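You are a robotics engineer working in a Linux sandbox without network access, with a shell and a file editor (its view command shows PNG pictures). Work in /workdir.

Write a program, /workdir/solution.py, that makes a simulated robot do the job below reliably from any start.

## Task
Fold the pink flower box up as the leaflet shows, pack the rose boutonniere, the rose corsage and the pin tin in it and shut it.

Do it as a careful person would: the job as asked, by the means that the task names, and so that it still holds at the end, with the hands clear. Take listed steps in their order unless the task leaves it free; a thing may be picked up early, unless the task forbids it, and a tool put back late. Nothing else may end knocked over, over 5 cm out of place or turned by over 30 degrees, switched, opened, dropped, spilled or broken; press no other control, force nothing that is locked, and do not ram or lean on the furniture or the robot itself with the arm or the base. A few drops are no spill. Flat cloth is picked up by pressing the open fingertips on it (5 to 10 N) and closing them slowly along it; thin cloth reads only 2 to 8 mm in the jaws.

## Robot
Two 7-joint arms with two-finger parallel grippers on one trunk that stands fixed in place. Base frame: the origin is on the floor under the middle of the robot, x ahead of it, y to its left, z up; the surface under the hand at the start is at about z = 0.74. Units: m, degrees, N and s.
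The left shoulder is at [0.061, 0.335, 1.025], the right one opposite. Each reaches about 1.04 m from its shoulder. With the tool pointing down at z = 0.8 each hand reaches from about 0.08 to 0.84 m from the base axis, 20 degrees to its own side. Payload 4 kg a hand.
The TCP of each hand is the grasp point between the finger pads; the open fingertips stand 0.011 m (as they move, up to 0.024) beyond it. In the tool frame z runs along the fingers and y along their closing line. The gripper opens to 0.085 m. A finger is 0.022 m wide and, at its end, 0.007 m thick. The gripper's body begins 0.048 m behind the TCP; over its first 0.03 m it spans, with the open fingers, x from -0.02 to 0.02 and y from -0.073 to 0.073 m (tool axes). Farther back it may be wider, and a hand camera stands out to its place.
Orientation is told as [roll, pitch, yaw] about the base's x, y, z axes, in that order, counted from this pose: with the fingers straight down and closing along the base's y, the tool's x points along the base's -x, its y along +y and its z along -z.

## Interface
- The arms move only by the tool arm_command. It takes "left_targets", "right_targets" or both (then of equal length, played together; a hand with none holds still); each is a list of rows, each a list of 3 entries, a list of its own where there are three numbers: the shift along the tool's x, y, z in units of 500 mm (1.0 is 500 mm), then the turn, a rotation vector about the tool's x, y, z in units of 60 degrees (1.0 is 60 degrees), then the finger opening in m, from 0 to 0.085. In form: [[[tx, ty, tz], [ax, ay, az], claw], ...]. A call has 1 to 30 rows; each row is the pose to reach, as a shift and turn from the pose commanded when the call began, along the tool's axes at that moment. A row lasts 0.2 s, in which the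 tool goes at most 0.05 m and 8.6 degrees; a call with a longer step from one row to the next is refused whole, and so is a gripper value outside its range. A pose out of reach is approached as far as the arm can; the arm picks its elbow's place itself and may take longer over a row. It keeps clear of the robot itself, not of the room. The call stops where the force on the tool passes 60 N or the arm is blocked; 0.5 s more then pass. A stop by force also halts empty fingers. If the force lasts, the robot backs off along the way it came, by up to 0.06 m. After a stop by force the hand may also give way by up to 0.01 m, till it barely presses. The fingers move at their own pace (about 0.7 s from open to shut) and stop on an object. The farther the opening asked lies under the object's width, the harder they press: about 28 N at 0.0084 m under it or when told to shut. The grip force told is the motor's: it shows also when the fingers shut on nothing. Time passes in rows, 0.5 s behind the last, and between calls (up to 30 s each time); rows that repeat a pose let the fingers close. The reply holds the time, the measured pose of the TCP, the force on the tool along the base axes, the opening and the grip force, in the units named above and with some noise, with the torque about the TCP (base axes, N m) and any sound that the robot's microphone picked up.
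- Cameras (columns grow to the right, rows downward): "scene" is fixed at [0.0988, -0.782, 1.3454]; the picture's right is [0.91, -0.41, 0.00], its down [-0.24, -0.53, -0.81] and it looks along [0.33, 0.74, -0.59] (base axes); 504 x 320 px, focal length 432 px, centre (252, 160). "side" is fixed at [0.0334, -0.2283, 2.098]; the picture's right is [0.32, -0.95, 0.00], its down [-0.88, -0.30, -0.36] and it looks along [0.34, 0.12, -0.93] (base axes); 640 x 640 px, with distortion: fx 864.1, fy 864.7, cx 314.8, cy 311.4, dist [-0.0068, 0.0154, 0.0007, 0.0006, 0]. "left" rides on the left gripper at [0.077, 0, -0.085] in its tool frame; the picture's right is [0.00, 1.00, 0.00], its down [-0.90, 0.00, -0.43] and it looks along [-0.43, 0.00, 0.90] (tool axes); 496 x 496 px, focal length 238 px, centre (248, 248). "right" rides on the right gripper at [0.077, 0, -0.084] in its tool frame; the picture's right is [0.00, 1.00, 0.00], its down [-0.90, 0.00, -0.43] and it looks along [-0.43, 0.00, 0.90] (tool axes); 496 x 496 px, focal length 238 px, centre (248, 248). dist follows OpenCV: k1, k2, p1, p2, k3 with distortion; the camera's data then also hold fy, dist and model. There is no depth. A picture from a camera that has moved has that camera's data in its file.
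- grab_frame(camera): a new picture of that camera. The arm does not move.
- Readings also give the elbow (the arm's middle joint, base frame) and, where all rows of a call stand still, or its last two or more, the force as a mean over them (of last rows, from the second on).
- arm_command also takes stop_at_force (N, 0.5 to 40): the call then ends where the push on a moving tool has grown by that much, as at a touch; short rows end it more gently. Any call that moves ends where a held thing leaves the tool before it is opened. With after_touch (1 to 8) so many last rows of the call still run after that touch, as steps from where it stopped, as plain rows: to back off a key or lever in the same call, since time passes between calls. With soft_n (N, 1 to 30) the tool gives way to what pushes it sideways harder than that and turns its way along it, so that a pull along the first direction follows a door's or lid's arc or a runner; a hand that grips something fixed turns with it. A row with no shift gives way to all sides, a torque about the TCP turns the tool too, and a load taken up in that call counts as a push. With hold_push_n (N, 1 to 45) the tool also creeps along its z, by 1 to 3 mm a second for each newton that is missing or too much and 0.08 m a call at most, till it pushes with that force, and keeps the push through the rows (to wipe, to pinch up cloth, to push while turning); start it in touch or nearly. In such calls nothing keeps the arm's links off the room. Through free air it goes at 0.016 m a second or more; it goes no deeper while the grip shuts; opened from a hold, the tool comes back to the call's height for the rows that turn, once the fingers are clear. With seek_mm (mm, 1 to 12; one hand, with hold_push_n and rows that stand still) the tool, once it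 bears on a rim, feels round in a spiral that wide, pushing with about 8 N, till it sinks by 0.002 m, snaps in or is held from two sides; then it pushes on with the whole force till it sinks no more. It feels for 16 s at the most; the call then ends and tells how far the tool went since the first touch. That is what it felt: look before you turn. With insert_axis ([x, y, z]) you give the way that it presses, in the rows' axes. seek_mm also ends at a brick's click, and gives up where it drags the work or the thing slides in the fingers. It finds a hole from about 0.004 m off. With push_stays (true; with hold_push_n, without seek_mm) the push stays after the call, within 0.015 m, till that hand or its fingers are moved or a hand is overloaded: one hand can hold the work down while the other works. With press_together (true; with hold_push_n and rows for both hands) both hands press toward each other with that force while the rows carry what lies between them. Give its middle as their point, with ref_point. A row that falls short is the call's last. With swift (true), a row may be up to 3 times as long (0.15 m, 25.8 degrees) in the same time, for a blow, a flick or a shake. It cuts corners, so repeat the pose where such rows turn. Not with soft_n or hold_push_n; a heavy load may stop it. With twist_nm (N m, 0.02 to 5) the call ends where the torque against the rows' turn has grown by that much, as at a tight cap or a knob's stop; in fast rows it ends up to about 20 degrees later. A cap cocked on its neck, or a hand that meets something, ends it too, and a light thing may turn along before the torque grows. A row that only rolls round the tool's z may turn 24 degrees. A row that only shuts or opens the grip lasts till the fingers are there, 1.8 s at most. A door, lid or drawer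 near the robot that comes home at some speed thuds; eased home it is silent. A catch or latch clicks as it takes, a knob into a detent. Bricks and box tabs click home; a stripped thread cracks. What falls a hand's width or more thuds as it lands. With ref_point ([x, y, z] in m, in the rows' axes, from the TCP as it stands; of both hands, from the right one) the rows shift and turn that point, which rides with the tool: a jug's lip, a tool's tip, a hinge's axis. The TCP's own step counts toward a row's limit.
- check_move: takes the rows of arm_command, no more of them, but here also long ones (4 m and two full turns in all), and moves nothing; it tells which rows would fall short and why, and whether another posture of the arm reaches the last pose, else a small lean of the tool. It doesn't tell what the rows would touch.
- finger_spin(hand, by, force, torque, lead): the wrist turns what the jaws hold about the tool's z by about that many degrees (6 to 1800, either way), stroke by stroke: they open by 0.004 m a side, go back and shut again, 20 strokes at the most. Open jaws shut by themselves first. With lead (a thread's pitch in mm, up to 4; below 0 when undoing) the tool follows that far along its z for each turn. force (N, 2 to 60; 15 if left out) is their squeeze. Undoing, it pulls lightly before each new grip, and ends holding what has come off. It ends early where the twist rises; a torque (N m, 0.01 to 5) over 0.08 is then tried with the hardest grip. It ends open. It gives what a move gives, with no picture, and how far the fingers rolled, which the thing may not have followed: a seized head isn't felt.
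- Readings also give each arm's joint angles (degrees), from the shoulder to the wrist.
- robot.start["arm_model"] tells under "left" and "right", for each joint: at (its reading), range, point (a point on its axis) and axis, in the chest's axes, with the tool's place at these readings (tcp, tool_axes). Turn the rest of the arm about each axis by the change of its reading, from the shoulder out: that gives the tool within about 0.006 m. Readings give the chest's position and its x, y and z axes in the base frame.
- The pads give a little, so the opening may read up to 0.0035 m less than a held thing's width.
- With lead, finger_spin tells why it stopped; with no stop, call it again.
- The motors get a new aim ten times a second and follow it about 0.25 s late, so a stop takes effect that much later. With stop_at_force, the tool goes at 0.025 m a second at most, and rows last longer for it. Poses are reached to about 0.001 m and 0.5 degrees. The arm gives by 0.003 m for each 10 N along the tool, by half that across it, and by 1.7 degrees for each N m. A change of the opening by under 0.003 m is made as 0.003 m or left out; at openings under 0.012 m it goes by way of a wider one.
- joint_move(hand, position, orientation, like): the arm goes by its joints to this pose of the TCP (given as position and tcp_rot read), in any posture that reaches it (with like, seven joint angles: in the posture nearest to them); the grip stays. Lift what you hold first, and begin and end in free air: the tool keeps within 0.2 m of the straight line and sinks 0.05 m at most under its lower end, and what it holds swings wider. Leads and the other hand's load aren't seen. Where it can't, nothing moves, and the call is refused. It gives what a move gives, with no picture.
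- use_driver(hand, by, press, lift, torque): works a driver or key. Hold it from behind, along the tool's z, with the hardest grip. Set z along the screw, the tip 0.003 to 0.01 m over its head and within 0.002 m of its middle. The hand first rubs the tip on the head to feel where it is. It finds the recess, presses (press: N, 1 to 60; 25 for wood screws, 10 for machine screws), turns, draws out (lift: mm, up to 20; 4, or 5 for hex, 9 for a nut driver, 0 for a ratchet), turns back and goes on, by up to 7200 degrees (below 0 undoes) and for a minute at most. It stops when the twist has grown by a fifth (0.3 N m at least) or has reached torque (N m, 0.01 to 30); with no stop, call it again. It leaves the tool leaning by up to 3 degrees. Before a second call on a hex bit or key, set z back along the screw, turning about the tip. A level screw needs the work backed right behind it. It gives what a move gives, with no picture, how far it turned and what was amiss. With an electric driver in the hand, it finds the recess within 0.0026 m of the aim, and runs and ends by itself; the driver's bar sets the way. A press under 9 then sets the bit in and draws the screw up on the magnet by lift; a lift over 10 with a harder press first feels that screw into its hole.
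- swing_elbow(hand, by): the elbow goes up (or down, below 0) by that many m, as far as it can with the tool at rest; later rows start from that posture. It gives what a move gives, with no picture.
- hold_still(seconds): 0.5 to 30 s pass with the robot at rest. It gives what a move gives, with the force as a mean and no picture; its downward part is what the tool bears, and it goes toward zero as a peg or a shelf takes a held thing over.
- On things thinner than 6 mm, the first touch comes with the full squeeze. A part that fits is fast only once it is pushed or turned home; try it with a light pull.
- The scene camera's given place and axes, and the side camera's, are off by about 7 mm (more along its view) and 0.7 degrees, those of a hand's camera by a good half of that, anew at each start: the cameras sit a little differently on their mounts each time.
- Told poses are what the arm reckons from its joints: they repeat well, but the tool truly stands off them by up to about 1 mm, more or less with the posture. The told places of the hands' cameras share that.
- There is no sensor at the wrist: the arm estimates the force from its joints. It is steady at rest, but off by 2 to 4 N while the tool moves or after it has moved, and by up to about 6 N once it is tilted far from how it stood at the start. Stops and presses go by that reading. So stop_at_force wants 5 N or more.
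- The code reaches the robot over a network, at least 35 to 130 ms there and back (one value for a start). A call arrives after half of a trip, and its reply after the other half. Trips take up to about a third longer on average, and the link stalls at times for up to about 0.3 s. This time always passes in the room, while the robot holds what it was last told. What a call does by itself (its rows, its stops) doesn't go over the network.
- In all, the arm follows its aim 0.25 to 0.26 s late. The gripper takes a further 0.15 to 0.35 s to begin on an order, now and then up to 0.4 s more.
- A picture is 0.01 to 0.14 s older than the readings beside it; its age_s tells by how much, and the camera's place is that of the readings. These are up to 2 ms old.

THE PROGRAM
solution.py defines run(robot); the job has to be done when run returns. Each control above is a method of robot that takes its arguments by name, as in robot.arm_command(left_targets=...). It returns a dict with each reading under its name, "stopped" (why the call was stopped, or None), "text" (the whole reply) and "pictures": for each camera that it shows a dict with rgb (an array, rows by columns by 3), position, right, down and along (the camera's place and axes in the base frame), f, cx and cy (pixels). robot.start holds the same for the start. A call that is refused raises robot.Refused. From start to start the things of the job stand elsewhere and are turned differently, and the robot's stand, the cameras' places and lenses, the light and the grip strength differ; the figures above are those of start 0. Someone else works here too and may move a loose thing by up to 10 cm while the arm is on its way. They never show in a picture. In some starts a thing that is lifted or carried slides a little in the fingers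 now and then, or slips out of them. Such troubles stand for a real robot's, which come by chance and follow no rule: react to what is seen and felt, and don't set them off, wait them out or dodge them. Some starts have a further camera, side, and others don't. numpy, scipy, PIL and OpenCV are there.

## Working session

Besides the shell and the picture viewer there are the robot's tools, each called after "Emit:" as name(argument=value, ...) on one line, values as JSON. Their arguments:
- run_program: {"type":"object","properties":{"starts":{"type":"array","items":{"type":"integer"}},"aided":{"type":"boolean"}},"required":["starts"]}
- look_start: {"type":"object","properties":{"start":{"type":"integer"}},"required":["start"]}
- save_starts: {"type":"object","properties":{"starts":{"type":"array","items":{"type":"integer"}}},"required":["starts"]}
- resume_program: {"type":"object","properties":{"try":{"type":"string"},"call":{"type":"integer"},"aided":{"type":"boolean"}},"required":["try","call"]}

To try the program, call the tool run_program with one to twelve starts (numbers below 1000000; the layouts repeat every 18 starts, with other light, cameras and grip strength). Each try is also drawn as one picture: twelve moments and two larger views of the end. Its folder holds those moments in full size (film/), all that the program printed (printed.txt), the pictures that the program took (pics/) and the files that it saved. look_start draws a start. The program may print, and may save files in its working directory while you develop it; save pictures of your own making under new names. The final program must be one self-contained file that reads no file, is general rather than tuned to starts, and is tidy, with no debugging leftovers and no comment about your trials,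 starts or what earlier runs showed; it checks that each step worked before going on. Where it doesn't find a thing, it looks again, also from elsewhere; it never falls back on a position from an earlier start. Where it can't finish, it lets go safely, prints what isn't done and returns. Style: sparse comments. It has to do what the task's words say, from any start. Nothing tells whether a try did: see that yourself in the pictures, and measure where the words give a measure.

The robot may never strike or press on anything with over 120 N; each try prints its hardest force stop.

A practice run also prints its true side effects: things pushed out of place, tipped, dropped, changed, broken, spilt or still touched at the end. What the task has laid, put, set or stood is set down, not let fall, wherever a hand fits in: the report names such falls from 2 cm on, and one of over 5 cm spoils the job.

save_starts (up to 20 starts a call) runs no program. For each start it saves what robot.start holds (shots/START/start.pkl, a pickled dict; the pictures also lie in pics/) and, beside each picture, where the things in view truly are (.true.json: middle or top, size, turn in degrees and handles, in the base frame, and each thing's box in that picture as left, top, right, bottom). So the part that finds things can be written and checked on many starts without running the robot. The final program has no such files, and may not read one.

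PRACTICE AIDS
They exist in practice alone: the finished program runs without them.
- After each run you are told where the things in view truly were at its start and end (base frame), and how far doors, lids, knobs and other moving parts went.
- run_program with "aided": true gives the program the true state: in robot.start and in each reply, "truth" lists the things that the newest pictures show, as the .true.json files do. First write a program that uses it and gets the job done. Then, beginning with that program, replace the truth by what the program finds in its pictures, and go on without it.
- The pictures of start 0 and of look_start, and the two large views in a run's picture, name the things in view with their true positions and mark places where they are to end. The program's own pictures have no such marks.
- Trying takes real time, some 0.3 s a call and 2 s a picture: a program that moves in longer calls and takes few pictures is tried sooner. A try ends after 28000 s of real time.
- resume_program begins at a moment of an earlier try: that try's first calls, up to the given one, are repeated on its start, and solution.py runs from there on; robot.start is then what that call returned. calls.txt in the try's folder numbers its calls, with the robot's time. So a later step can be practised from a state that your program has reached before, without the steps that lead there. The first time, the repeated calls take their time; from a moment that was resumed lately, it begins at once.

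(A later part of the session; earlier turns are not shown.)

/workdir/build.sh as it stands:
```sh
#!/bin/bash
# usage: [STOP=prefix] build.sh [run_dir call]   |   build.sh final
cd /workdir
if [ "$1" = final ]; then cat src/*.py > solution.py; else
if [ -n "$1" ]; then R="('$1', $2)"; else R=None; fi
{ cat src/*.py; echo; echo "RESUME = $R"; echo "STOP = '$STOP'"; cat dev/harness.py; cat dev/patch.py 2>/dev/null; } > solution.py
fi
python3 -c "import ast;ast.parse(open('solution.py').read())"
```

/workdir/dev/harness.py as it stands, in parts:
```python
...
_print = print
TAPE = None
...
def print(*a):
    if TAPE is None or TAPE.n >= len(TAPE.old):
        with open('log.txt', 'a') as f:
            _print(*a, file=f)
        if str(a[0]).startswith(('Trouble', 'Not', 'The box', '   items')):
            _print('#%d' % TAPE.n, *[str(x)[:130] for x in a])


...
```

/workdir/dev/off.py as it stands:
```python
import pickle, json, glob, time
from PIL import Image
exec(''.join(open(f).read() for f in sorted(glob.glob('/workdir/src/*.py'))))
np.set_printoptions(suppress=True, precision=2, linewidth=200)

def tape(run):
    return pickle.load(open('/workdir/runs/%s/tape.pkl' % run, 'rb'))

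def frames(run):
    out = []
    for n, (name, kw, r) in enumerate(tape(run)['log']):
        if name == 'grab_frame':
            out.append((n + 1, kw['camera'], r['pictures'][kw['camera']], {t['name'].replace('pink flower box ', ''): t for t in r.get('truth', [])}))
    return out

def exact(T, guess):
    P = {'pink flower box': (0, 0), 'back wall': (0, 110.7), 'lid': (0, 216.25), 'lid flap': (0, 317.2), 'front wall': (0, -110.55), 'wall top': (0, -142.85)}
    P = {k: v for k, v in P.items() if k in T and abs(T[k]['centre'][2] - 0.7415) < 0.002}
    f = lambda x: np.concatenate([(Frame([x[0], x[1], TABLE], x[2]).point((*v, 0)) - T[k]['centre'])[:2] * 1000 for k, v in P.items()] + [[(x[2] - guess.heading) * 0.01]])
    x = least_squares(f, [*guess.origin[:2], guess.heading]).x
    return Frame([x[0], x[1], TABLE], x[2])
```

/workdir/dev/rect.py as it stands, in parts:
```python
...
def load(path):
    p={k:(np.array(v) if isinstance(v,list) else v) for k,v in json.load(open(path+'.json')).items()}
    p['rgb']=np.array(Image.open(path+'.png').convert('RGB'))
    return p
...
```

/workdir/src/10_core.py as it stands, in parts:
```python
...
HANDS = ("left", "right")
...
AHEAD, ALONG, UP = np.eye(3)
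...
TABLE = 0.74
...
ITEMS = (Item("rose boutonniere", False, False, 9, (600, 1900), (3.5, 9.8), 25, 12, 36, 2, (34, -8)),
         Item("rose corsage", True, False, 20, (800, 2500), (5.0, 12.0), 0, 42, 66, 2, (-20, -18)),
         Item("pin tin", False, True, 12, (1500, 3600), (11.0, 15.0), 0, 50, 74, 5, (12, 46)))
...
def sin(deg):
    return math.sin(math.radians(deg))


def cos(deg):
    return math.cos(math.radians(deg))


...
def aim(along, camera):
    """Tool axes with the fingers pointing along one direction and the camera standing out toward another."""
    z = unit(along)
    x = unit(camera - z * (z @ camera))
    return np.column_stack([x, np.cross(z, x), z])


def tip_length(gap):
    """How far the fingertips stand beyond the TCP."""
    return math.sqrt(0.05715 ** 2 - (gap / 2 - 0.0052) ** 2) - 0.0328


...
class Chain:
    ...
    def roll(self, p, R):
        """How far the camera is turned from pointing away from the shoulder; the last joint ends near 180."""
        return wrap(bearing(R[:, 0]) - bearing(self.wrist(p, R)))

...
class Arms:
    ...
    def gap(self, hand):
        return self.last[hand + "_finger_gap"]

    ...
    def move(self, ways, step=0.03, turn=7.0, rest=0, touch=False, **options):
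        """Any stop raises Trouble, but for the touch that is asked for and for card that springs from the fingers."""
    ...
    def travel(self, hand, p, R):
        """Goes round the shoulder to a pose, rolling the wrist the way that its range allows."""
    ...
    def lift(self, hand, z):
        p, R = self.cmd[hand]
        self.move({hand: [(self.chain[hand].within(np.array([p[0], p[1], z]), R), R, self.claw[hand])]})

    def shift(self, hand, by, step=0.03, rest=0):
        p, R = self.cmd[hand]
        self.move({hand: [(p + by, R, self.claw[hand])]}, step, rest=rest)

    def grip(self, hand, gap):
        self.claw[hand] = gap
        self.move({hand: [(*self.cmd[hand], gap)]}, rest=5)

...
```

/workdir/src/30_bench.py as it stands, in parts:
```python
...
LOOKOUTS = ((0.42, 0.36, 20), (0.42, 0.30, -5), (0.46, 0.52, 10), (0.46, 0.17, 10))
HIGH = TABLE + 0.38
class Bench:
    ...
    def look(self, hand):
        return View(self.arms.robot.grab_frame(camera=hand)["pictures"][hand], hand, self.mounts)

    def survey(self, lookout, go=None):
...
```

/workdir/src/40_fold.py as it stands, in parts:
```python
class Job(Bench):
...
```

```bash
cd /workdir; cat src/40_fold.py; cat dev/harness.py
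```

```text
class Job(Bench):
    def steps(self):
        steps = [("finding the blank", self.find_blank), ("laying the blank within reach", self.lay_blank)]
        steps += [("folding a side up", partial(self.fold_side, s)) for s in (-1, 1)]
        steps += [("folding an ear in", partial(self.fold_ear, s, e)) for e in (-1, 1) for s in (1, -1)]
        steps += [("raising the front wall", self.raise_front), ("locking the front wall", self.lock_front)]
        steps += [("creasing the back wall", self.tip_tray)]
        steps += [("folding a lid wing", partial(self.fold_wing, s)) for s in (-1, 1)]
        steps += [("folding the lid flap", self.fold_flap), ("standing the box on its floor", self.lower_tray)]
        steps += [("packing the " + item.name, partial(self.pack, item)) for item in ITEMS]
        return steps + [("shutting the lid", self.shut)]

    def attempt(self, name, step):
        self.coming = None
        for again in range(4):
            try:
                if again:
                    self.withdraw()
                    if self.ground:
                        self.find_box()
                step()
                return True
            except (Trouble, self.arms.robot.Refused) as trouble:
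                print("Trouble in %s: %s" % (name, trouble))
        return False

    def find_blank(self):
        """Finds the blank, and from its outline how the hands' cameras sit on their mounts."""
        A = self.arms
        self.box = None
        for hand in HANDS:
            A.lift(hand, HIGH)
        views = self.survey(LOOKOUTS[1], A.swing) + self.find_box()
        x, y, _ = self.box.point((0, 70, 0))
        for hand in HANDS:
            home, side = A.cmd[hand], A.chain[hand].side
            A.travel(hand, np.array([min(x, 0.58) - 0.04, side * max(side * y, -0.05), TABLE + 0.24]), aim([sin(10), 0, -cos(10)], AHEAD))
            views.append(self.look(hand))
            A.travel(hand, *home)
        for hand in HANDS:
            self.ready(hand)
        views += [self.look(hand) for hand in HANDS]
        self.box, _, found = fit_box(views, self.box, {}, mounts=self.mounts)
        if found < 0.9:
            raise Trouble("the pictures of the blank don't agree")
        self.ground = Ground(views, self.box)

    def lay_blank(self):
        """Slides the blank, caught between fingertips in two of its notches, to where the hands can work on it."""
        A, F, B = self.arms, self.front, self.back

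        def notch(hand, box, z):
            return self.finger(F, (93, -152, z), box=box) if hand == F else box.pose((-119, 148, z), -UP, AHEAD)

        def cage(box, z):
            return {hand: [notch(hand, box, z)] for hand in HANDS}

        def drawn(hand, way):
            """The fingertips rest on the table, but for where they pass onto it over its edge."""
            x = np.array([notch(hand, box, 0)[0][0] for box in way]) - self.ground.edge
            climbs = (x > -0.03) & (x < 0) & (np.gradient(x) > 0)
            return [notch(hand, box, 0.7 if climb else -2) for box, climb in zip(way, climbs)]

        def plan():
            return plan_slide(self.ground, self.box, [A.chain[F].shoulder, A.chain[B].shoulder])

        for _ in range(3):
            if not plan():
                return
            for hand in HANDS:
                p, R, _ = notch(hand, self.box, 200)
                A.travel(hand, A.chain[hand].within(p, R), R)
            A.move(cage(self.box, 90), rest=1)
            self.locate(F, B)
            way = [self.box] * 3 + plan()
            A.move(cage(self.box, 30))
            A.move(cage(self.box, 1), rest=1, stop_at_force=9)
            A.move({hand: drawn(hand, way) for hand in HANDS}, rest=1)
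            self.box = way[-1]
            A.move(cage(self.box, 60))
            self.ready(F)
            self.ready(B)
            self.locate(F, B)

    def fold_panel(self, hand, name, width, lift_at, bend_at, angle):
        """Lifts a flat panel by friction on its edge, gets under it and bends it far enough for the crease to set."""
        A, e = self.arms, self.end(hand)
        out, hinge = np.array([*PANELS[name][1], 0.0]), PANELS[name][2]

        def at(d, z, place, lean=0.0):
            tip = out * (d + FINGER) + UP * z
            if out[0]:
                return self.finger(hand, tip + ALONG * place, lean)
            return self.box.pose(tip, [0, -e * sin(lean), -cos(lean)], AHEAD)

        def bent(a, clear=0.0):
            r = 0.7 * width
            return at(hinge + 2 + r * cos(a) + 1.5 * sin(a) + clear, 1.5 + r * sin(a) - 1.5 * cos(a), bend_at, 20)

        self.land(hand, lambda z: at(hinge + width + 5, z, lift_at + e * max(0, z - 40) / 2))
        if self.tip(hand)[2] < -2.5 and self.push_edge(hand, -out, 6, 13) and self.tip(hand) @ out > hinge + width + FINGER:
            self.nudge(hand, -UP * (self.tip(hand)[2] + 0.5))  # that was the table's edge
        if self.push_edge(hand, -out, 14, 13):
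            real, cmd = self.tip(hand), self.tip(hand, True)
            give, hinge = (real - cmd) @ out, real @ out - FINGER - width
            low = min(cmd[2], real[2]) - 11 * np.linalg.norm(A.cmd[hand][1][:2, 2])
            A.move({hand: [at(hinge + (width - give) * cos(a) + 1.5 * sin(a), low + (width - 0.7 * give) * sin(a), lift_at) for a in range(5, 56, 5)]})
            A.move({hand: [at(hinge + width - 5, 42, lift_at), at(hinge + width + 14, 30, bend_at, 20)]}, step=0.015)
        A.move({hand: [at(hinge + width + 10, 6, bend_at, 20)]}, step=0.015)
        A.move({hand: [at(hinge + 5 + width * cos(a), max(6, width * sin(a) - 17), bend_at, 20) for a in range(25, 86, 5)]})
        A.move({hand: [bent(a) for a in np.linspace(95, angle, 6)]}, step=0.008, turn=4)
        A.robot.hold_still(seconds=7)
        A.move({hand: [bent((angle + 90) / 2), bent(90), bent(80, 22)]}, step=0.01)

    def fold_side(self, s):
        """Folds a side so far that it stands quite upright afterward; its ears bend outward meanwhile."""
        self.hold(self.back, 5, (-6 * s, 0, 30))
        self.fold_panel(self.front, ("side", s), WALL, 0, -45, 167)
        self.confirm(self.front, {("side", s): 92, ("ear", s, -1): -40, ("ear", s, 1): -40}, {("side", s): 30})

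    def fold_ear(self, s, e):
        A, hand = self.arms, self.front if e < 0 else self.back
        self.hold(other(hand), -5 * e, (0, 0, 18))

        def at(a, r, face, out=0.0):
            x = HALF_X + 3 - r * sin(a) + (1.5 + out) * cos(a) + FINGER * face
            y = EAR_Y + r * cos(a) + (1.5 + out) * sin(a) + 11 * cos(20)
            return self.finger(hand, np.array([s * x, e * y, 27]), 20)

        way = [at(a, 40, 1) for a in range(0, 91, 10)] + [at(a, r, -1) for a, r in zip(np.linspace(100, 145, 6), np.linspace(30, 47, 6))]
        A.move({hand: [self.finger(hand, np.array([s * 143, e * 96, z]), 20) for z in (120, 27)]})
        A.move({hand: way}, step=0.008)
        A.robot.hold_still(seconds=6)
        A.move({hand: [at(125, 49, -1), at(105, 50, -1), at(85, 50, -1, 12)]}, step=0.012)
        self.confirm(hand, {("ear", s, e): 83}, {("ear", s, e): -30})

    def raise_front(self):
        """Creases the front wall and its two inner panels by sweeping them over the box's floor."""
        A, F, at = self.arms, self.front, self.lengthwise
        self.hold(self.back, 35, (0, 4, 25))
        self.land(F, lambda z: at(-207, z))
        if self.push_edge(F, ALONG, 10, 13):
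            real, cmd = self.tip(F), self.tip(F, True)
            reach = -HALF_Y - cmd[1] - FINGER
            A.move({F: [at(-HALF_Y - (reach - a / 4) * cos(a), min(cmd[2], real[2]) + reach * sin(a)) for a in (3, 6, 10, 15, 20, 24, 28)]}, rest=10)
            A.move({F: [at(-198, 36), at(-214, 25)]}, step=0.01)
        A.move({F: [at(-211, 2)]}, step=0.01, rest=2)
        self.tare(F)
        self.push_edge(F, ALONG, 6, 20)
        for point in (-192, 20), (-175, 44), (-153, 65, 10), (-126, 80, 25), (-97, 86, 35), (-68, 82, 25), (-49, 63, 10):
            A.move({F: [at(*point)]}, step=0.008, turn=4)
        A.robot.hold_still(seconds=5)
        A.move({F: [at(-68, 85, 25), at(-105, 100, 35), at(-160, 100, 45)]}, step=0.015)
        self.confirm(F, {"front": 42, "top": 46, "inner": 15}, {"front": 10, "top": 10, "inner": 0})

    def lock_front(self):
        """Rolls the inner wall down over the ears with the open jaws and pinches its tabs into their slots."""
        A, F = self.arms, self.front
        self.hold(self.back, 35, (0, 4, 25))
        A.clicks = 0
        A.move({F: [self.lengthwise(-160, 180, 20), self.lengthwise(-170, 130, 45)]})
        try:
            for way in ([(-170, 50, 60, 40)], [(-150, 42, 60, 40), (-84, 45, 60, 40)], [(-84, 40, 48, 40), (-84, 36, 37, 40), (-84, 32, 28, 40), (-84, 27, 17, 40)],
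                        [(-84, 20, 8, 36)], [(-84, 12, 0, 30)], [(-84, 10, 0, 21)], [(-84, 11, 0, 12)], [(-84, 12, 0, 0)]):
                A.move({F: [self.astride(*point) for point in way]}, step=0.008, turn=4, rest=3)
            for lean in (4, 8):
                if A.gap(F) > 0.012:
                    A.move({F: [self.astride(-87, 13, lean, 0), self.astride(-84, 12, 0, 0)]}, step=0.002, turn=2, rest=3)
            A.move({F: [self.astride(-84, 12, 0, 12), self.astride(-88, 12, 0, 30)]}, step=0.008, rest=3)
        except Trouble:
            A.grip(F, 0.06)
            raise
        self.rise(F, 90)
        A.grip(F, 0)
        A.move({F: [self.finger(F, (0, -78, z)) for z in (90, 66)]}, rest=2)
        self.tare(F)
        self.nudge(F, (0, 0, -6))
        for newtons in (12, 22):
            if A.clicks < 2:
                self.bear(F, (0, 0, newtons))
        if A.clicks < 2 and not (self.force(F)[2] > 15 and self.tip(F)[2] < 63):
            raise Trouble("the tabs haven't gone home")
        square = dict.fromkeys(["front", ("side", -1), ("side", 1), ("ear", -1, -1), ("ear", 1, -1)], 90)
        self.confirm(F, {**square, "top": 80, "inner": 100}, {"front": 45, "top": 46, "inner": 35})

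    def tip_tray(self):
        """Creases the back wall by tipping the tray over onto the lid; it stays tipped, and the lid lies flat."""
        if self.angles.get("tipped"):
            return
        A, F = self.arms, self.front
        self.coming = {"back": 38, "tipped": True}
        self.hold(self.back, 255, (0, 4, 28))
        A.move({F: [self.lead(F, -95, 90, 35), self.lead(F, -90, 50, 35)]}, rest=2)
        self.tare(F)
        if not self.push_edge(F, ALONG, 4, 30):
            raise Trouble("the front wall wasn't felt")
        y, z = self.tip(F, True)[1] + 11 * cos(35) - HALF_Y, 48.5

        def arc(a, out=0):
            return self.lead(F, HALF_Y + (y - out) * cos(a) + z * sin(a), 1.5 - (y - out) * sin(a) + z * cos(a), max(0, 35 - a / 2))

        A.move({F: [arc(a) for a in np.arange(3, 91, 3)]})
        A.robot.hold_still(seconds=6)
        A.move({F: [arc(a) for a in range(85, 44, -5)] + [arc(42, 25)]})
        self.confirm(F, self.coming, {"back": 12})

    def fold_wing(self, s):
        hand = self.front if s < 0 else self.back
        e = self.end(hand)
        self.hold(other(hand), 232.5 - 22.5 * e, (-6 * s, 0, 30))
        self.fold_panel(hand, ("wing", s), WING, 232.5 - 17.5 * e, 232.5 + 22.5 * e, 147)
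        self.confirm(hand, {("wing", s): 86}, {("wing", s): 30})

    def fold_flap(self):
        self.hold(self.front, 210, (0, -6, 30))
        self.fold_panel(self.back, "flap", FLAP, 0, 0, 116)
        self.confirm(self.back, {"flap": 64}, {"flap": 0})

    def lower_tray(self):
        """Takes the lid up by its flap, so that the tray comes down on its floor again."""
        if not self.angles["tipped"]:
            return
        A, B = self.arms, self.back
        self.coming = {"tipped": False}
        self.hands_off()
        self.ready(B)
        self.locate(*HANDS)

        def flap(turn, gap, r=24):
            y, z, a = FLAP_Y - HALF_Y + r * cos(64), r * sin(64), 64 + turn
            return self.box.pose((0, HALF_Y + y * cos(turn) - z * sin(turn), 1.5 + y * sin(turn) + z * cos(turn)), [0, -cos(a), -sin(a)], AHEAD, gap)

        A.travel(B, *flap(0, 0, 130)[:2])
        A.grip(B, 0.03)
        A.move({B: [flap(0, 0.03)]}, step=0.015)
        try:
            A.grip(B, 0)
            A.move({B: [flap(turn, 0) for turn in np.linspace(2.5, 50, 20)]}, rest=1)
        finally:
            A.grip(B, 0.03)
        A.move({B: [flap(50, 0.03, 100)]})
        self.ready(B)
        box, angles, found = self.fit([self.look(hand) for hand in HANDS], self.box, {**self.angles, **self.coming})
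        if found < 0.6:
            raise Trouble("the tray doesn't stand on its floor")
        self.box, self.angles = box, angles

    def find_item(self, item):
        for lookout in LOOKOUTS:
            spots = [spot for view in self.survey(lookout) for spot in spot_items(view, self.box, self.angles, item)]
            if spots:
                return min(spots, key=lambda spot: np.linalg.norm(spot[0] - self.box.origin))
        raise Trouble("the %s isn't to be seen" % item.name)

    def grasp(self, hand, item, spot, axis):
        """The best pose for gripping an item, and whether the camera then stands over its head."""
        chain, options = self.arms.chain[hand], []
        outward = unit((spot - chain.shoulder) * (1, 1, 0))
        for turn in range(0, 360, 30 if item.round else 180):
            camera = rot(UP, turn) @ (outward if item.round else axis)
            for lean in sorted(range(-30, 31), key=abs):
                R = aim(outward * sin(lean) - UP * cos(lean), camera)
                p = spot + UP * (item.grip_at / 1000 + item.width / 2000 * abs(R[2, 1]) + 0.011 * abs(R[2, 0])) - R[:, 2] * tip_length(item.width / 1000)
                if not chain.strain(p, R) and not chain.strain(p + 0.11 * UP, R):
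                    break
            cramped = max(0, 30 - self.ground.room(spot + 0.09 * camera))
            options.append((abs(chain.roll(p, R)) + 300 * abs(R[2, 1]) + 2 * cramped, p, R, turn == 0))
        return min(options, key=lambda option: option[0])[1:]

    def pick(self, item):
        A = self.arms
        spot, axis = self.find_item(item)
        hand = HANDS[int(spot[1] < 0)]
        A.grip(hand, item.approach / 1000)
        p, R, _ = self.grasp(hand, item, spot, axis)
        A.travel(hand, A.chain[hand].within(p + 0.22 * UP, R), R)
        for _ in range(5):
            A.travel(hand, p + 0.11 * UP, R)
            spots = spot_items(self.look(hand), self.box, self.angles, item)
            if not spots:
                break
            aimed, (spot, axis) = (p, R), min(spots, key=lambda new: np.linalg.norm(new[0] - spot))
            p, R, headward = self.grasp(hand, item, spot, axis)
            if np.linalg.norm(p - aimed[0]) < 0.012 and R[:, 0] @ aimed[1][:, 0] > cos(35):
                A.move({hand: [(p + 0.04 * UP, R, A.claw[hand])]})
                A.move({hand: [(p, R, A.claw[hand])]}, rest=1, stop_at_force=9)
                A.grip(hand, (item.width - 9) / 1000)
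                if abs(A.gap(hand) * 1000 - item.width) > 6:
                    A.grip(hand, item.approach / 1000)
                    raise Trouble("the %s isn't rightly in the jaws" % item.name)
                self.arms.carrier, self.headward = hand, headward
                return
        raise Trouble("the %s isn't where it was" % item.name)

    def carries(self, item):
        return self.arms.carrier and self.arms.gap(self.arms.carrier) * 1000 > item.width - 6.5

    def pack(self, item):
        if not self.carries(item):
            self.arms.carrier = None
            self.pick(item)
        A, hand = self.arms, self.arms.carrier
        camera = -ALONG if self.headward or not item.from_tail else ALONG

        def over(z):
            return (*self.box.pose((*item.place, z), -UP, camera, item.width / 1000)[:2], A.claw[hand])

        height = 90 if self.tip(hand)[1] < 60 else 215
        self.rise(hand, 40)
        self.rise(hand, height)
        A.travel(hand, *over(height)[:2])
        A.move({hand: [over(110)]}, rest=1)
        self.locate(*HANDS)
        if not self.carries(item):
            raise Trouble("the %s has slipped out" % item.name)
        A.move({hand: [over(80), over(68)]})
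        A.move({hand: [over(CARD + item.grip_at + 0.5)]}, rest=1, touch=True, stop_at_force=7)
        if self.tip(hand)[2] > CARD + item.grip_at + 15:
            raise Trouble("the %s has met something on its way down" % item.name)
        A.grip(hand, (item.width + 10) / 1000)
        self.arms.carrier = None
        self.rise(hand, 120)
        self.look(hand)
        self.rise(hand, 215)

    def shut(self):
        """One hand folds the lid over while the other stops the box, tucks the flap in and presses the lid down."""
        A, F, B = self.arms, self.front, self.back
        self.coming = {"back": 55, "lid": 55}
        self.ready(F)
        self.ready(B)
        self.locate(F, B)

        def on_lid(wall, slope, r, lean, clear=0.0):
            y, z, off = HALF_Y + (LID_Y - HALF_Y) * cos(wall), 1.5 + (LID_Y - HALF_Y) * sin(wall), 1.5 + clear
            return self.lead(B, y + r * cos(slope) + off * sin(slope), z + r * sin(slope) - off * cos(slope), lean)

        A.move({B: [self.lead(B, 300, 200, 30), self.lead(B, 290, 125, 58), on_lid(39, 39, 120, 58, 14)]})
        A.move({F: [self.lead(F, *point) for point in ((-100, 130, 40), (-95, 48, 40), (-84, 48, 40))]}, step=0.02, rest=2)
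        A.move({B: [on_lid(*point) for point in ((55, 58, 110, 55), (68, 76, 60, 50), (80, 92, 38, 50), (88, 112, 36, 45), (89, 130, 36, 35),
                                                 (89, 140, 36, 25), (89, 150, 36, 18), (89, 160, 36, 12), (89, 164, 36, 10))]}, step=0.008, turn=4, rest=1)
        A.move({F: [self.lead(F, -112, 60, 35), self.lead(F, -112, 108, 20)]}, step=0.012)
        for y, z in (-87, 101), (-77, 92), (-66, 87), (-66, 76), (-70, 66):
            A.move({F: [self.lead(F, y, z, 20)]}, step=0.006, rest=1)
        A.move({F: [self.lead(F, y, z, 20) for y, z in ((-90, 70), (-90, 125), (-54, 125))]}, step=0.012)
        self.tare(F)
        A.move({F: [self.lead(F, -54, 69, 20)]}, step=0.006, rest=2)
        self.bear(F, (0, 0, 15))
        A.robot.hold_still(seconds=10)
        down = self.tip(F)[2] < 67
        self.rise(F, 130)
        self.rise(B, 130)
        self.ready(F)
        self.ready(B)
        box, angles, found = self.fit([self.look(F), self.look(B)], self.box, {**self.angles, "back": 88, "lid": 90, "flap": 90})
        if not down or found < 0.6 or angles["back"] + angles["lid"] < 170:
            raise Trouble("the lid hasn't stayed shut")

    def let_go(self):
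        A = self.arms
        try:
            if self.arms.carrier:
                p, R = A.cmd[self.arms.carrier]
                A.move({self.arms.carrier: [(np.array([p[0], p[1], TABLE + 0.026]), R, A.claw[self.arms.carrier])]}, touch=True, stop_at_force=7)
                A.grip(self.arms.carrier, min(OPEN, A.gap(self.arms.carrier) + 0.012))
            self.withdraw()
        except (Trouble, A.robot.Refused) as trouble:
            print("Trouble in letting go:", trouble)


def run(robot):
    job = Job(robot)
    steps = job.steps()
    for n, (name, step) in enumerate(steps):
        if not job.attempt(name, step):
            job.let_go()
            print("Not done: " + ", ".join(dict.fromkeys(name for name, _ in steps[n:])))
            return
    print("The box is folded, packed and shut.")


import pickle, os


class Tape:
    def __init__(self, robot, resume):
        self.robot, self.log, self.old, self.n = robot, [], [], 0
        self.Refused = robot.Refused
        self.start = robot.start
        self.T = {}
        if resume:
            d = pickle.load(open('/workdir/runs/%s/tape.pkl' % resume[0], 'rb'))
            self.start, self.old = d['start'], d['log'][:resume[1]]

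    def __getattr__(self, name):
        def call(**kw):
            if self.n < len(self.old):
                nm, okw, r = self.old[self.n]
                if nm != name or str(okw)[:4000] != str(kw)[:4000]:
                    if not getattr(Tape, 'warned', 0) or nm != name:
                        _print('TAPE MISMATCH at', self.n + 1, nm, name, 'of', len(self.old)); Tape.warned = 1
            else:
                try:
                    r = getattr(self.robot, name)(**kw)
                except self.Refused as e:
                    r = ('refused', str(e))
            self.n += 1
            self.log.append((name, kw, r))
            if isinstance(r, tuple):
                print('REFUSED', name, r[1][:300])
                raise self.Refused(r[1])
            if name == 'grab_frame':
                for t in r.get('truth', []):
                    self.T[t['name'].replace('pink flower box ', '')] = dict(t, call=self.n)
            extra = [l[:170] for l in r['text'].split('\n') if not l.startswith(('stops so far', 't:', 'left_', 'right_', 'chest')) and 'joints allow' not in l and l.strip() not in ('', 'taken')]
            if extra and name != 'check_move':
                print('  #%d' % self.n, *extra)
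            return r
        return call

    def save(self):
        pickle.dump({'start': self.start, 'log': self.log, 'fits': FITS}, open('tape.pkl', 'wb'))


_print = print
TAPE = None
FITS = []


def print(*a):
    if TAPE is None or TAPE.n >= len(TAPE.old):
        with open('log.txt', 'a') as f:
            _print(*a, file=f)
        if str(a[0]).startswith(('Trouble', 'Not', 'The box', '   items')):
            _print('#%d' % TAPE.n, *[str(x)[:130] for x in a])


def short(n):
    return n if n == 'lid' else ''.join(w[0] for w in n.split())


def fresh(k):
    return {n: t for n, t in TAPE.T.items() if t['call'] > TAPE.n - k}


def tell(box, k=2):
    T = fresh(k)
    b = T.get('pink flower box')
    s = ' '.join('%s=%.0f' % (short(n), t['now']) for n, t in sorted(T.items()) if abs(t.get('now', 0)) > 1.5)
    if b:
        s += ' | off %s %.1f t%s' % (np.round(box.local(b['centre'])[:2], 1), (b['yaw'] + 90 - box.heading + 90) % 180 - 90, b['tilt'])
    return s


def say(job, tag, hands=HANDS):
    A = job.arms
    print('#%d' % TAPE.n, tag, *['%s %s F%s g%.1f' % (h[0], np.round(job.tip(h), 1), np.round(job.box.M.T @ A.force(h), 1), A.gap(h) * 1000) for h in hands])


def peek(job, *cams):
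    for c in cams or ('side',):
        try:
            TAPE.grab_frame(camera=c)
        except TAPE.Refused:
            pass
    print('   #%d T' % TAPE.n, tell(job.box, len(cams) or 1))


_fit_box = fit_box


def fit_box(views, box, angles, free=(), mounts=None):
    r = _fit_box(views, box, angles, free, mounts)
    FITS.append((TAPE.n, len(views), box.origin, box.heading, angles, free, r[0].origin, r[0].heading, r[1], r[2], dict(views[0].mounts)))
    print('  #%d fit%d %.2f' % (TAPE.n, len(views), r[2]), np.round(r[0].origin[:2], 3), '%.1f' % r[0].heading,
          *['%s=%.0f' % (n if isinstance(n, str) else n[0][0] + '-+'[n[1] > 0], r[1][n]) for n in free], '| T', tell(r[0], min(2, len(views))),
          *([np.round(m, 1) for m in mounts.values()] if mounts else []))
    return r


_shows_out = View.shows_out


def shows_out(self, box, angles, rival):
    folded = cv2.dilate(self.silhouette(box, slabs(angles).values()), np.ones((7, 7), np.uint8))
    region = (self.silhouette(box, slabs({**angles, **rival}).values()) > folded) & (self.clear > 0)
    print('  #%d out %d/%d | T' % (TAPE.n, self.pink[region].sum(), region.sum()), tell(box, 1))
    return _shows_out(self, box, angles, rival)


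View.shows_out = shows_out
_spot_items = spot_items


def spot_items(view, box, angles, item):
    r = _spot_items(view, box, angles, item)
    t = TAPE.T.get(item.name)
    if r:
        print('  #%d spot' % TAPE.n, view.hand, *['%s %.0f' % (np.round(p[:2], 3), bearing(a)) for p, a in r], '| T', t and (t['centre'], t['yaw'], t['tilt']))
    return r


_plan_slide = plan_slide


def plan_slide(ground, box, shoulders):
    r = _plan_slide(ground, box, shoulders)
    if r:
        print('  plan', np.round(r[-1].origin[:2], 3), r[-1].heading, len(r), 'edge %.3f' % ground.edge)
    return r


_attempt = Job.attempt


def attempt(self, name, step):
    print('#%d t=%.0f' % (TAPE.n, self.arms.last['t']), name)
    ok = _attempt(self, name, step)
    if name.startswith(('packing', 'shutting')):
        print('   items', *['%s %s t%s' % (i.name[5:9], np.round(self.box.local(TAPE.T[i.name]['centre'])), TAPE.T[i.name]['tilt']) for i in ITEMS if i.name in fresh(4)])
    if STOP and name.startswith(STOP):
        raise SystemExit
    return ok


Job.attempt = attempt
_run = run


def run(robot):
    global TAPE
    np.set_printoptions(suppress=True, linewidth=200)
    TAPE = Tape(robot, RESUME)
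    try:
        _run(TAPE)
    except SystemExit:
        pass
    finally:
        TAPE.save()
```

```bash
cd /workdir; ls runs | tail -30; ls shots | head -30; python3 - <<'E'
import json
d=json.load(open('shots/4/pics/000_side.true.json')) if __import__('os').path.exists('shots/4/pics/000_side.true.json') else None
import glob
f=sorted(glob.glob('shots/4/pics/*.true.json'))
print(f)
for t in json.load(open(f[-1])):
    if isinstance(t,dict) and ('rose' in t['name'] or 'tin' in t['name']): print(t)
E
```

```text
029_start16
030_start14
030_start16
031_start14
031_start16
031_start2
031_start6
032_start14
032_start2
033_start14
034_start0
034_start11
034_start16
034_start17
034_start2
034_start9
035_start0
035_start11
035_start14
035_start16
035_start17
035_start2
035_start4
035_start9
036_start0
037_start0
038_start0
039_start0
040_start0
041_start0
0
1
10
11
12
13
14
15
16
17
2
3
4
5
6
7
8
9
['shots/4/pics/000_left.true.json', 'shots/4/pics/000_right.true.json', 'shots/4/pics/000_scene.true.json', 'shots/4/pics/000_side.true.json']
```

```bash
cd /workdir; for r in runs/035_start4 runs/035_start16 runs/035_start17; do echo == $r; ls $r; grep -n "packing\|spot\|items" $r/log.txt | head -40; done; cat dev/calls.py
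```

```text
== runs/035_start4
calls.txt
film
film.png
log.txt
pics
printed.txt
solution.py
tape.pkl
61:#344 t=642 packing the rose boutonniere
62:  #348 spot right [ 0.466 -0.35 ] 9 | T ([0.478, -0.348, 0.753], 6.0, 3)
63:  #352 spot right [ 0.467 -0.35 ] 8 | T ([0.478, -0.348, 0.753], 6.0, 3)
65:   items bout [ 34. -25.  16.] t3 cors [181. 407.  15.] t0 in [-131. -414.   10.] t0
66:#367 t=680 packing the rose corsage
67:  #372 spot left [0.573 0.39 ] 150 | T ([0.573, 0.391, 0.755], 154.0, 0)
68:  #376 spot left [0.574 0.39 ] -29 | T ([0.573, 0.391, 0.755], 154.0, 0)
70:   items bout [ 38. -23.  16.] t3 cors [-20. -17.  18.] t0 in [-126. -413.   10.] t0
71:#391 t=719 packing the pin tin
72:  #400 spot right [ 0.266 -0.436] 89 | T ([0.27, -0.434, 0.75], -97.0, 0)
73:  #404 spot right [ 0.267 -0.433] -81 | T ([0.27, -0.434, 0.75], -97.0, 0)
75:   items bout [ 35. -26.  16.] t3 cors [-23. -19.  18.] t0 in [13. 43. 13.] t0
79:   items bout [ 36. -16.  16.] t3 cors [-21. -10.  18.] t0 in [15. 52. 13.] t0
== runs/035_start16
calls.txt
film
film.png
log.txt
pics
printed.txt
solution.py
tape.pkl
66:#398 t=709 packing the rose boutonniere
67:  #402 spot right [ 0.579 -0.203] 23 | T ([0.594, -0.198, 0.753], 19.0, 3)
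68:  #406 spot right [ 0.582 -0.204] 20 | T ([0.594, -0.198, 0.753], 19.0, 3)
70:   items bout [ 35. -26.  16.] t3 cors [-101. -362.   15.] t0 in [117. 339.  10.] t0
71:#421 t=746 packing the rose corsage
72:  #426 spot left [0.446 0.519] -35 | T ([0.446, 0.52, 0.755], -28.0, 0)
73:  #430 spot left [0.446 0.521] -32 | T ([0.446, 0.52, 0.755], -28.0, 0)
75:   items bout [ 36. -27.  16.] t3 cors [ -8. -19. 132.] t6 in [117. 338.  10.] t0
76:#445 t=784 packing the pin tin
77:  #450 spot right [ 0.499 -0.21 ] 75 | T ([0.499, -0.212, 0.75], 31.0, 0)
78:  #454 spot right [ 0.498 -0.215] 91 | T ([0.499, -0.212, 0.75], 31.0, 0)
80:   items bout [ 35. -25.  16.] t3 cors [ -84. -196.  370.] t20 in [13. 43. 13.] t0
103:   items bout [ 35. -84.  16.] t3 cors [   1. -134.  211.] t19 in [ 12. -11.  13.] t0
== runs/035_start17
calls.txt
film
film.png
log.txt
pics
printed.txt
solution.py
tape.pkl
69:#420 t=750 packing the rose boutonniere
70:  #424 spot right [ 0.71  -0.295] 2 | T ([0.724, -0.297, 0.753], -3.0, 3)
71:  #428 spot right [ 0.71  -0.295] -1 | T ([0.724, -0.297, 0.753], -3.0, 3)
73:   items bout [ 33. -23.  16.] t3 cors [ 242. -397.   15.] t0 in [284. 458.  10.] t0
74:#443 t=790 packing the rose corsage
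75:  #448 spot left [0.718 0.471] -50 | T ([0.718, 0.47, 0.755], -47.0, 0)
76:  #452 spot left [0.719 0.473] 128 | T ([0.718, 0.47, 0.755], -47.0, 0)
78:Trouble in packing the rose corsage: stopped in row 18 (left hand): the held thing left the tool; the commanded pose is now the measured one
80:Trouble in packing the rose corsage: the rose corsage isn't to be seen
82:Trouble in packing the rose corsage: the rose corsage isn't to be seen
84:Trouble in packing the rose corsage: the rose corsage isn't to be seen
85:   items bout [ 32. -20.  16.] t3 cors [ 56. -13.  20.] t168 in [281. 462.  10.] t0
86:Not done: packing the rose corsage, packing the pin tin, shutting the lid
import sys
exec(open('dev/off.py').read())
d=tape(sys.argv[1]); a,b=map(int,sys.argv[2:4])
for n,(name,kw,r) in enumerate(d['log'],1):
    if a<=n<=b and isinstance(r,dict):
        f=[f for f in d['fits'] if f[0]<=n][-1]; box=Frame(f[6],f[7])
        s='#%d %s t%.1f '%(n,name[:4],r.get('t',0))
        if name!='grab_frame':
            for h in HANDS:
                if name!='arm_command' or h+'_targets' in kw or len(sys.argv)>4:
                    R=from_rpy(r[h+'_tcp_rot']); g=r[h+'_finger_gap']
                    s+='%s(%d) %s F%s g%.1f  '%(h[0],len(kw.get(h+'_targets',[])),np.round(box.local(np.array(r[h+'_position'])+R[:,2]*tip_length(g)),1),np.round(box.M.T@r[h+'_wrist_force'],1),g*1000)
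        print(s,r.get('stopped') or '')
```

```bash
cd /workdir; python3 - <<'E'
import json,glob
for f in sorted(glob.glob('shots/4/pics/*.true.json'))[2:3]:
    d=json.load(open(f))
    print(type(d), d.keys() if isinstance(d,dict) else len(d))
    L=d if isinstance(d,list) else d.get('things', d)
    for t in L:
        s=json.dumps(t)
        if 'rose' in s or 'tin' in s: print(s)
E
python3 dev/calls.py 035_start4 350 392; cat runs/035_start4/printed.txt | tail; python3 dev/calls.py 035_start17 426 443
```

```text
<class 'dict'> dict_keys(['time_s', 'things'])
{"name": "rose boutonniere", "centre": [0.478, -0.348, 0.753], "size": [0.077, 0.053, 0.031], "yaw": 6.0, "tilt": 3, "foot_top_z": [0.736, 0.771], "box": [267, 141, 284, 148]}
{"name": "rose corsage", "centre": [0.573, 0.391, 0.755], "size": [0.09, 0.046, 0.029], "yaw": 154.0, "tilt": 0, "foot_top_z": [0.74, 0.769], "box": [168, 223, 187, 240]}
{"name": "pin tin", "centre": [0.27, -0.434, 0.75], "size": [0.05, 0.05, 0.02], "yaw": -97.0, "tilt": 0, "foot_top_z": [0.74, 0.76]}
#350 arm_ t654.4 r(6) [  65.4 -331.6  222.9] F[-0.6 -2.4 -0.1] g36.0   
#351 arm_ t656.0 r(5) [  64.8 -331.4  112.5] F[ 1.1 -0.9 -1.1] g36.0   
#352 grab t0.0  
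#353 arm_ t657.8 r(3) [  66.7 -332.1   42.4] F[ 0.5 -3.8  0. ] g36.0   
#354 arm_ t660.2 r(3) [  66.6 -332.4    2.6] F[ 1.8 -2.   0.3] g36.0   
#355 arm_ t663.2 r(6) [  66.7 -332.5    1.5] F[ 1.7 -1.9  0.5] g9.2   
#356 arm_ t664.2 r(2) [  66.4 -331.9   39.8] F[ 0.2 -1.4  0.1] g9.2   
#357 arm_ t665.3 r(2) [  66.4 -331.6   89.2] F[ 0.1 -2.1 -2.3] g9.2   
#358 arm_ t669.0 r(15) [34.  -7.6 89. ] F[-0.6 -2.6 -0.1] g9.2   
#359 arm_ t670.0 r(2) [ 34.   -8.1 109.7] F[ 0.2 -2.2 -0.4] g9.2   
#360 grab t0.0  
#361 grab t0.0  
#362 arm_ t671.9 r(3) [34.1 -7.9 67.3] F[ 1.  -2.  -1.2] g9.2   
#363 arm_ t675.2 r(4) [34.  -7.6  4.9] F[-0.5 -1.7 -1.1] g9.2   
#364 arm_ t677.5 r(6) [34.  -7.6  5.2] F[-0.5 -1.4 -1.3] g22.0   
#365 arm_ t679.0 r(4) [ 34.5  -7.5 119.5] F[ 1.5 -1.  -0.8] g22.0   
#366 grab t0.0  
#367 arm_ t680.5 r(4) [ 33.9  -7.9 214.3] F[ 0.4 -1.6 -1.7] g22.0   
#368 arm_ t684.0 r(14) [  27.5 -341.7  356.4] F[ 1.8 -3.  -1.1] g22.0   
#369 arm_ t686.2 r(6) [  27.6 -341.8  356.4] F[ 2.1 -3.3 -1.2] g0.0   
#370 arm_ t687.3 l(2) [ 36.  377.3 357.2] F[0.1 0.2 0.1] g0.0   
#371 grab t0.0  
#372 grab t0.0  
#373 arm_ t690.4 l(6) [ 33.6 377.3 363.9] F[0.2 0.1 0.1] g66.4   
#374 arm_ t692.5 l(7) [181.6 405.7 226.1] F[-0.1  0.7  2.9] g66.4   
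#375 arm_ t694.1 l(5) [181.1 406.2 116.5] F[ 0.2 -0.6  2.5] g66.4   
#376 grab t0.0  
#377 arm_ t695.6 l(3) [182.1 404.8  46.8] F[-0.1 -0.1  2.3] g66.4   
#378 arm_ t698.0 l(3) [182.  405.5   6.9] F[ 0.8 -0.8  0.5] g66.4   
#379 arm_ t700.5 l(6) [182.  405.6   1.4] F[ 0.6 -0.8  0.7] g37.2   
#380 arm_ t701.5 l(2) [182.1 405.1  40. ] F[ 1.  -0.1  1.1] g37.2   
#381 arm_ t703.4 l(6) [181.7 405.6 214.4] F[ 0.3 -0.   0.5] g37.2   
#382 arm_ t707.0 l(15) [-20.5 -18.6 213.4] F[0.2 0.6 1. ] g37.2   
#383 arm_ t708.7 l(5) [-20.4 -18.3 108.6] F[1.3 0.4 1.2] g37.2   
#384 grab t0.0  
#385 grab t0.0  
#386 arm_ t710.4 l(3) [-19.6 -18.2  66.4] F[0.4 0.7 2.1] g37.2   
#387 arm_ t713.8 l(4) [-20.1 -17.8   4.2] F[-0.6 -0.9  1.8] g37.2   
#388 arm_ t716.0 l(6) [-20.1 -17.8   6.7] F[-0.4 -0.4  1.6] g52.0   
#389 arm_ t717.6 l(4) [-20.1 -17.9 119.3] F[-0.3  1.2  2.3] g52.0   
#390 grab t0.0  
#391 arm_ t719.2 l(4) [-19.6 -17.7 214.8] F[0.3 1.1 1.1] g52.4   
#392 arm_ t722.7 l(14) [ 37.3 379.9 360. ] F[-1.1  1.6  2.5] g52.0   
#367    items bout [ 34. -25.  16.] t3 cors [181. 407.  15.] t0 in [-131. -414.   10.] t0
#391    items bout [ 38. -23.  16.] t3 cors [-20. -17.  18.] t0 in [-126. -413.   10.] t0
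#419    items bout [ 35. -26.  16.] t3 cors [-23. -19.  18.] t0 in [13. 43. 13.] t0
#446    items bout [ 36. -16.  16.] t3 cors [-21. -10.  18.] t0 in [15. 52. 13.] t0
#446 The box is folded, packed and shut.
#426 arm_ t763.5 r(11) [197.  369.2 222.6] F[0.9 0.4 0.4] g36.0   
#427 arm_ t765.2 r(5) [196.5 370.  112.7] F[-0.1 -1.6  0.7] g36.0   
#428 grab t0.0  
#429 arm_ t767.4 r(3) [196.5 370.2  43. ] F[ 0.9 -1.4  0.2] g36.0   
#430 arm_ t769.8 r(3) [196.8 370.3   2.4] F[ 1.2 -0.7  1. ] g36.0   
#431 arm_ t772.2 r(6) [197.3 369.8   3. ] F[ 0.4 -1.   3.2] g10.5   
#432 arm_ t773.2 r(2) [196.2 370.2  39.4] F[ 0.5 -2.2  0.2] g10.5   
#433 arm_ t775.0 r(6) [196.5 370.  214.6] F[ 0.  -0.8 -0.3] g10.5   
#434 arm_ t778.6 r(15) [ 34.1  -8.3 213.8] F[ 1.4 -0.6  1. ] g10.5   
#435 arm_ t780.2 r(5) [ 34.   -8.4 109.7] F[ 1.5 -0.9  0.8] g10.5   
#436 grab t0.0  
#437 grab t0.0  
#438 arm_ t781.7 r(3) [34.1 -7.2 67. ] F[-0.3 -0.6  0.8] g10.5   
#439 arm_ t785.0 r(4) [34.7 -7.8  5.8] F[ 0.8 -1.6  3.1] g10.5   
#440 arm_ t787.2 r(6) [34.3 -7.9  5.2] F[ 0.4 -0.7  0.2] g22.5   
#441 arm_ t788.8 r(4) [ 34.   -7.6 119.8] F[ 1.7 -1.6 -0.6] g22.5   
#442 grab t0.0  
#443 arm_ t790.3 r(4) [ 34.7  -8.5 215. ] F[ 0.  -0.5  0.1] g22.5   
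```

```bash
cd /workdir; cat dev/off.py | head -40; ls runs/035_start4/pics | tail -50 | tr '\n' ' '; python3 - <<'E'
exec(open('dev/off.py').read())
d=tape('035_start4')
ims=[]
for n,box in ((352,(148,100,348,300)),(376,(148,100,348,300)),(366,(100,60,400,360)),(390,(100,60,400,360))):
    r=d['log'][n-1][2]; p=list(r['pictures'].values())[0]
    im=np.asarray(p['rgb'])[box[1]:box[3],box[0]:box[2]]
    ims.append(cv2.resize(im,(600,600),interpolation=cv2.INTER_CUBIC))
cv2.imwrite('pics/items4.png',np.vstack([np.hstack(ims[:2]),np.hstack(ims[2:])])[...,::-1])
E
```

```text
import pickle, json, glob, time
from PIL import Image
exec(''.join(open(f).read() for f in sorted(glob.glob('/workdir/src/*.py'))))
np.set_printoptions(suppress=True, precision=2, linewidth=200)

def tape(run):
    return pickle.load(open('/workdir/runs/%s/tape.pkl' % run, 'rb'))

def frames(run):
    out = []
    for n, (name, kw, r) in enumerate(tape(run)['log']):
        if name == 'grab_frame':
            out.append((n + 1, kw['camera'], r['pictures'][kw['camera']], {t['name'].replace('pink flower box ', ''): t for t in r.get('truth', [])}))
    return out

def exact(T, guess):
    P = {'pink flower box': (0, 0), 'back wall': (0, 110.7), 'lid': (0, 216.25), 'lid flap': (0, 317.2), 'front wall': (0, -110.55), 'wall top': (0, -142.85)}
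    P = {k: v for k, v in P.items() if k in T and abs(T[k]['centre'][2] - 0.7415) < 0.002}
    f = lambda x: np.concatenate([(Frame([x[0], x[1], TABLE], x[2]).point((*v, 0)) - T[k]['centre'])[:2] * 1000 for k, v in P.items()] + [[(x[2] - guess.heading) * 0.01]])
    x = least_squares(f, [*guess.origin[:2], guess.heading]).x
    return Frame([x[0], x[1], TABLE], x[2])
390_right.json 390_right.png 393_left.json 393_left.png 394_right.json 394_right.png 398_right.json 398_right.png 407_left.json 407_left.png 408_right.json 408_right.png 413_right.json 413_right.png 418_left.json 418_left.png 419_right.json 419_right.png 423_left.json 423_left.png 432_left.json 432_left.png 433_right.json 433_right.png 438_left.json 438_left.png 443_left.json 443_left.png 444_right.json 444_right.png 447_left.json 447_left.png 448_right.json 448_right.png 452_right.json 452_right.png 461_left.json 461_left.png 462_right.json 462_right.png 467_right.json 467_right.png 472_right.json 472_right.png 473_left.json 473_left.png 495_right.json 495_right.png 496_left.json 496_left.png 
```

View /workdir/pics/items4.png

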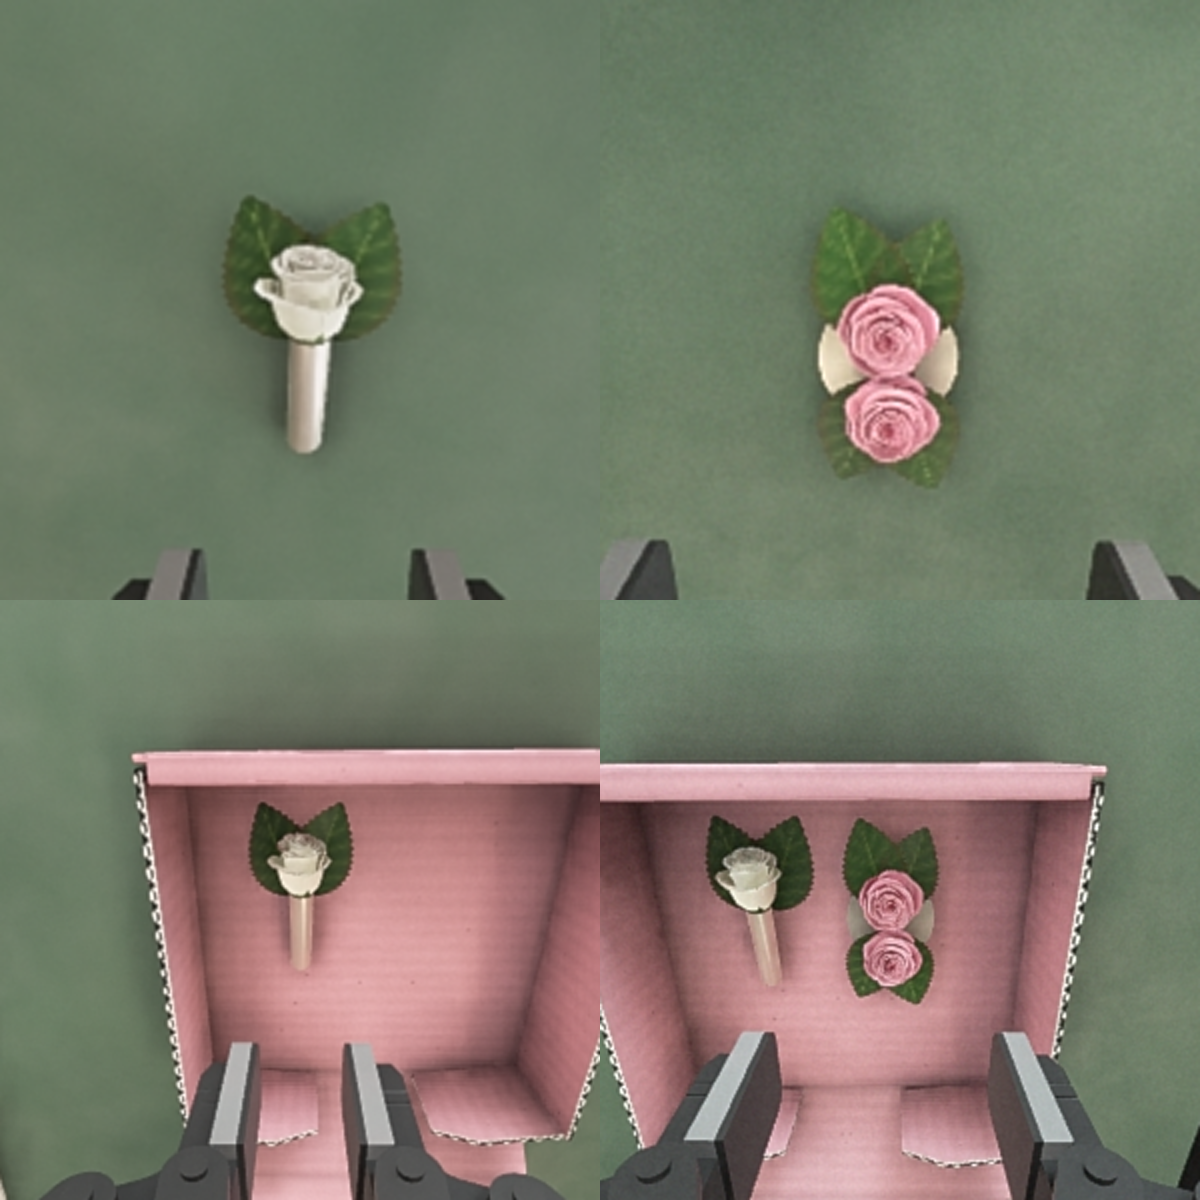

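```bash
cd /workdir; cat > dev/patch.py <<'E'


def exp(job):
    A = job.arms
    s = int(os.getcwd().split('start')[-1]) if 'start' in os.getcwd() else -1
    _print(os.getcwd())
    k = s // 18
    tail, sq1, off, sq2 = [(28, 9, 0, 9), (28, 2.5, 5, 9), (17, 9, 9, 9), (17, 2.5, 9, 2.5), (23, 9, 0, 20), (20, 12, 3, 9)][k % 6]
    T = {t['name']: t for t in TAPE.start['truth']}
    for hand in HANDS:
        A.lift(hand, HIGH)
    job.survey(LOOKOUTS[1], A.swing)
    T.update(TAPE.T)
    for item, d, sq in ((ITEMS[0], tail - 38.5, sq1), (ITEMS[1], off, sq2)):
        t = T[item.name]
        axis = np.array([cos(t['yaw']), sin(t['yaw']), 0])
        spot = np.array([*t['centre'][:2], TABLE]) + axis * d / 1000
        hand = HANDS[int(spot[1] < 0)]
        R = min((aim(-UP, axis * e) for e in (1, -1)), key=lambda R: abs(A.chain[hand].roll(spot, R)))
        p = spot + UP * (0.002 + tip_length(item.width / 1000))
        A.grip(hand, item.approach / 1000)
        A.travel(hand, p + 0.11 * UP, R)
        A.move({hand: [(p + 0.04 * UP, R, A.claw[hand])]})
        A.move({hand: [(p, R, A.claw[hand])]}, rest=1, stop_at_force=9)
        A.grip(hand, (item.width - sq) / 1000)
        g = A.gap(hand) * 1000, A.last[hand + '_grasp_force']
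        job.look(hand)
        A.shift(hand, 0.06 * UP, rest=3)
        job.look(hand)
        _print(item.name, d, sq, 'gap/force', g, A.gap(hand) * 1000, TAPE.T[item.name]['centre'], TAPE.T[item.name]['tilt'])
        A.shift(hand, -0.06 * UP, step=0.015, rest=1)
        A.grip(hand, (item.width + 10) / 1000)
        A.shift(hand, 0.1 * UP)
        job.look(hand)
        _print('   after', TAPE.T[item.name]['centre'], TAPE.T[item.name]['tilt'])


Job.steps = lambda self: [('exp', lambda: exp(self))]
E
./build.sh
```

```text
(no output)
```

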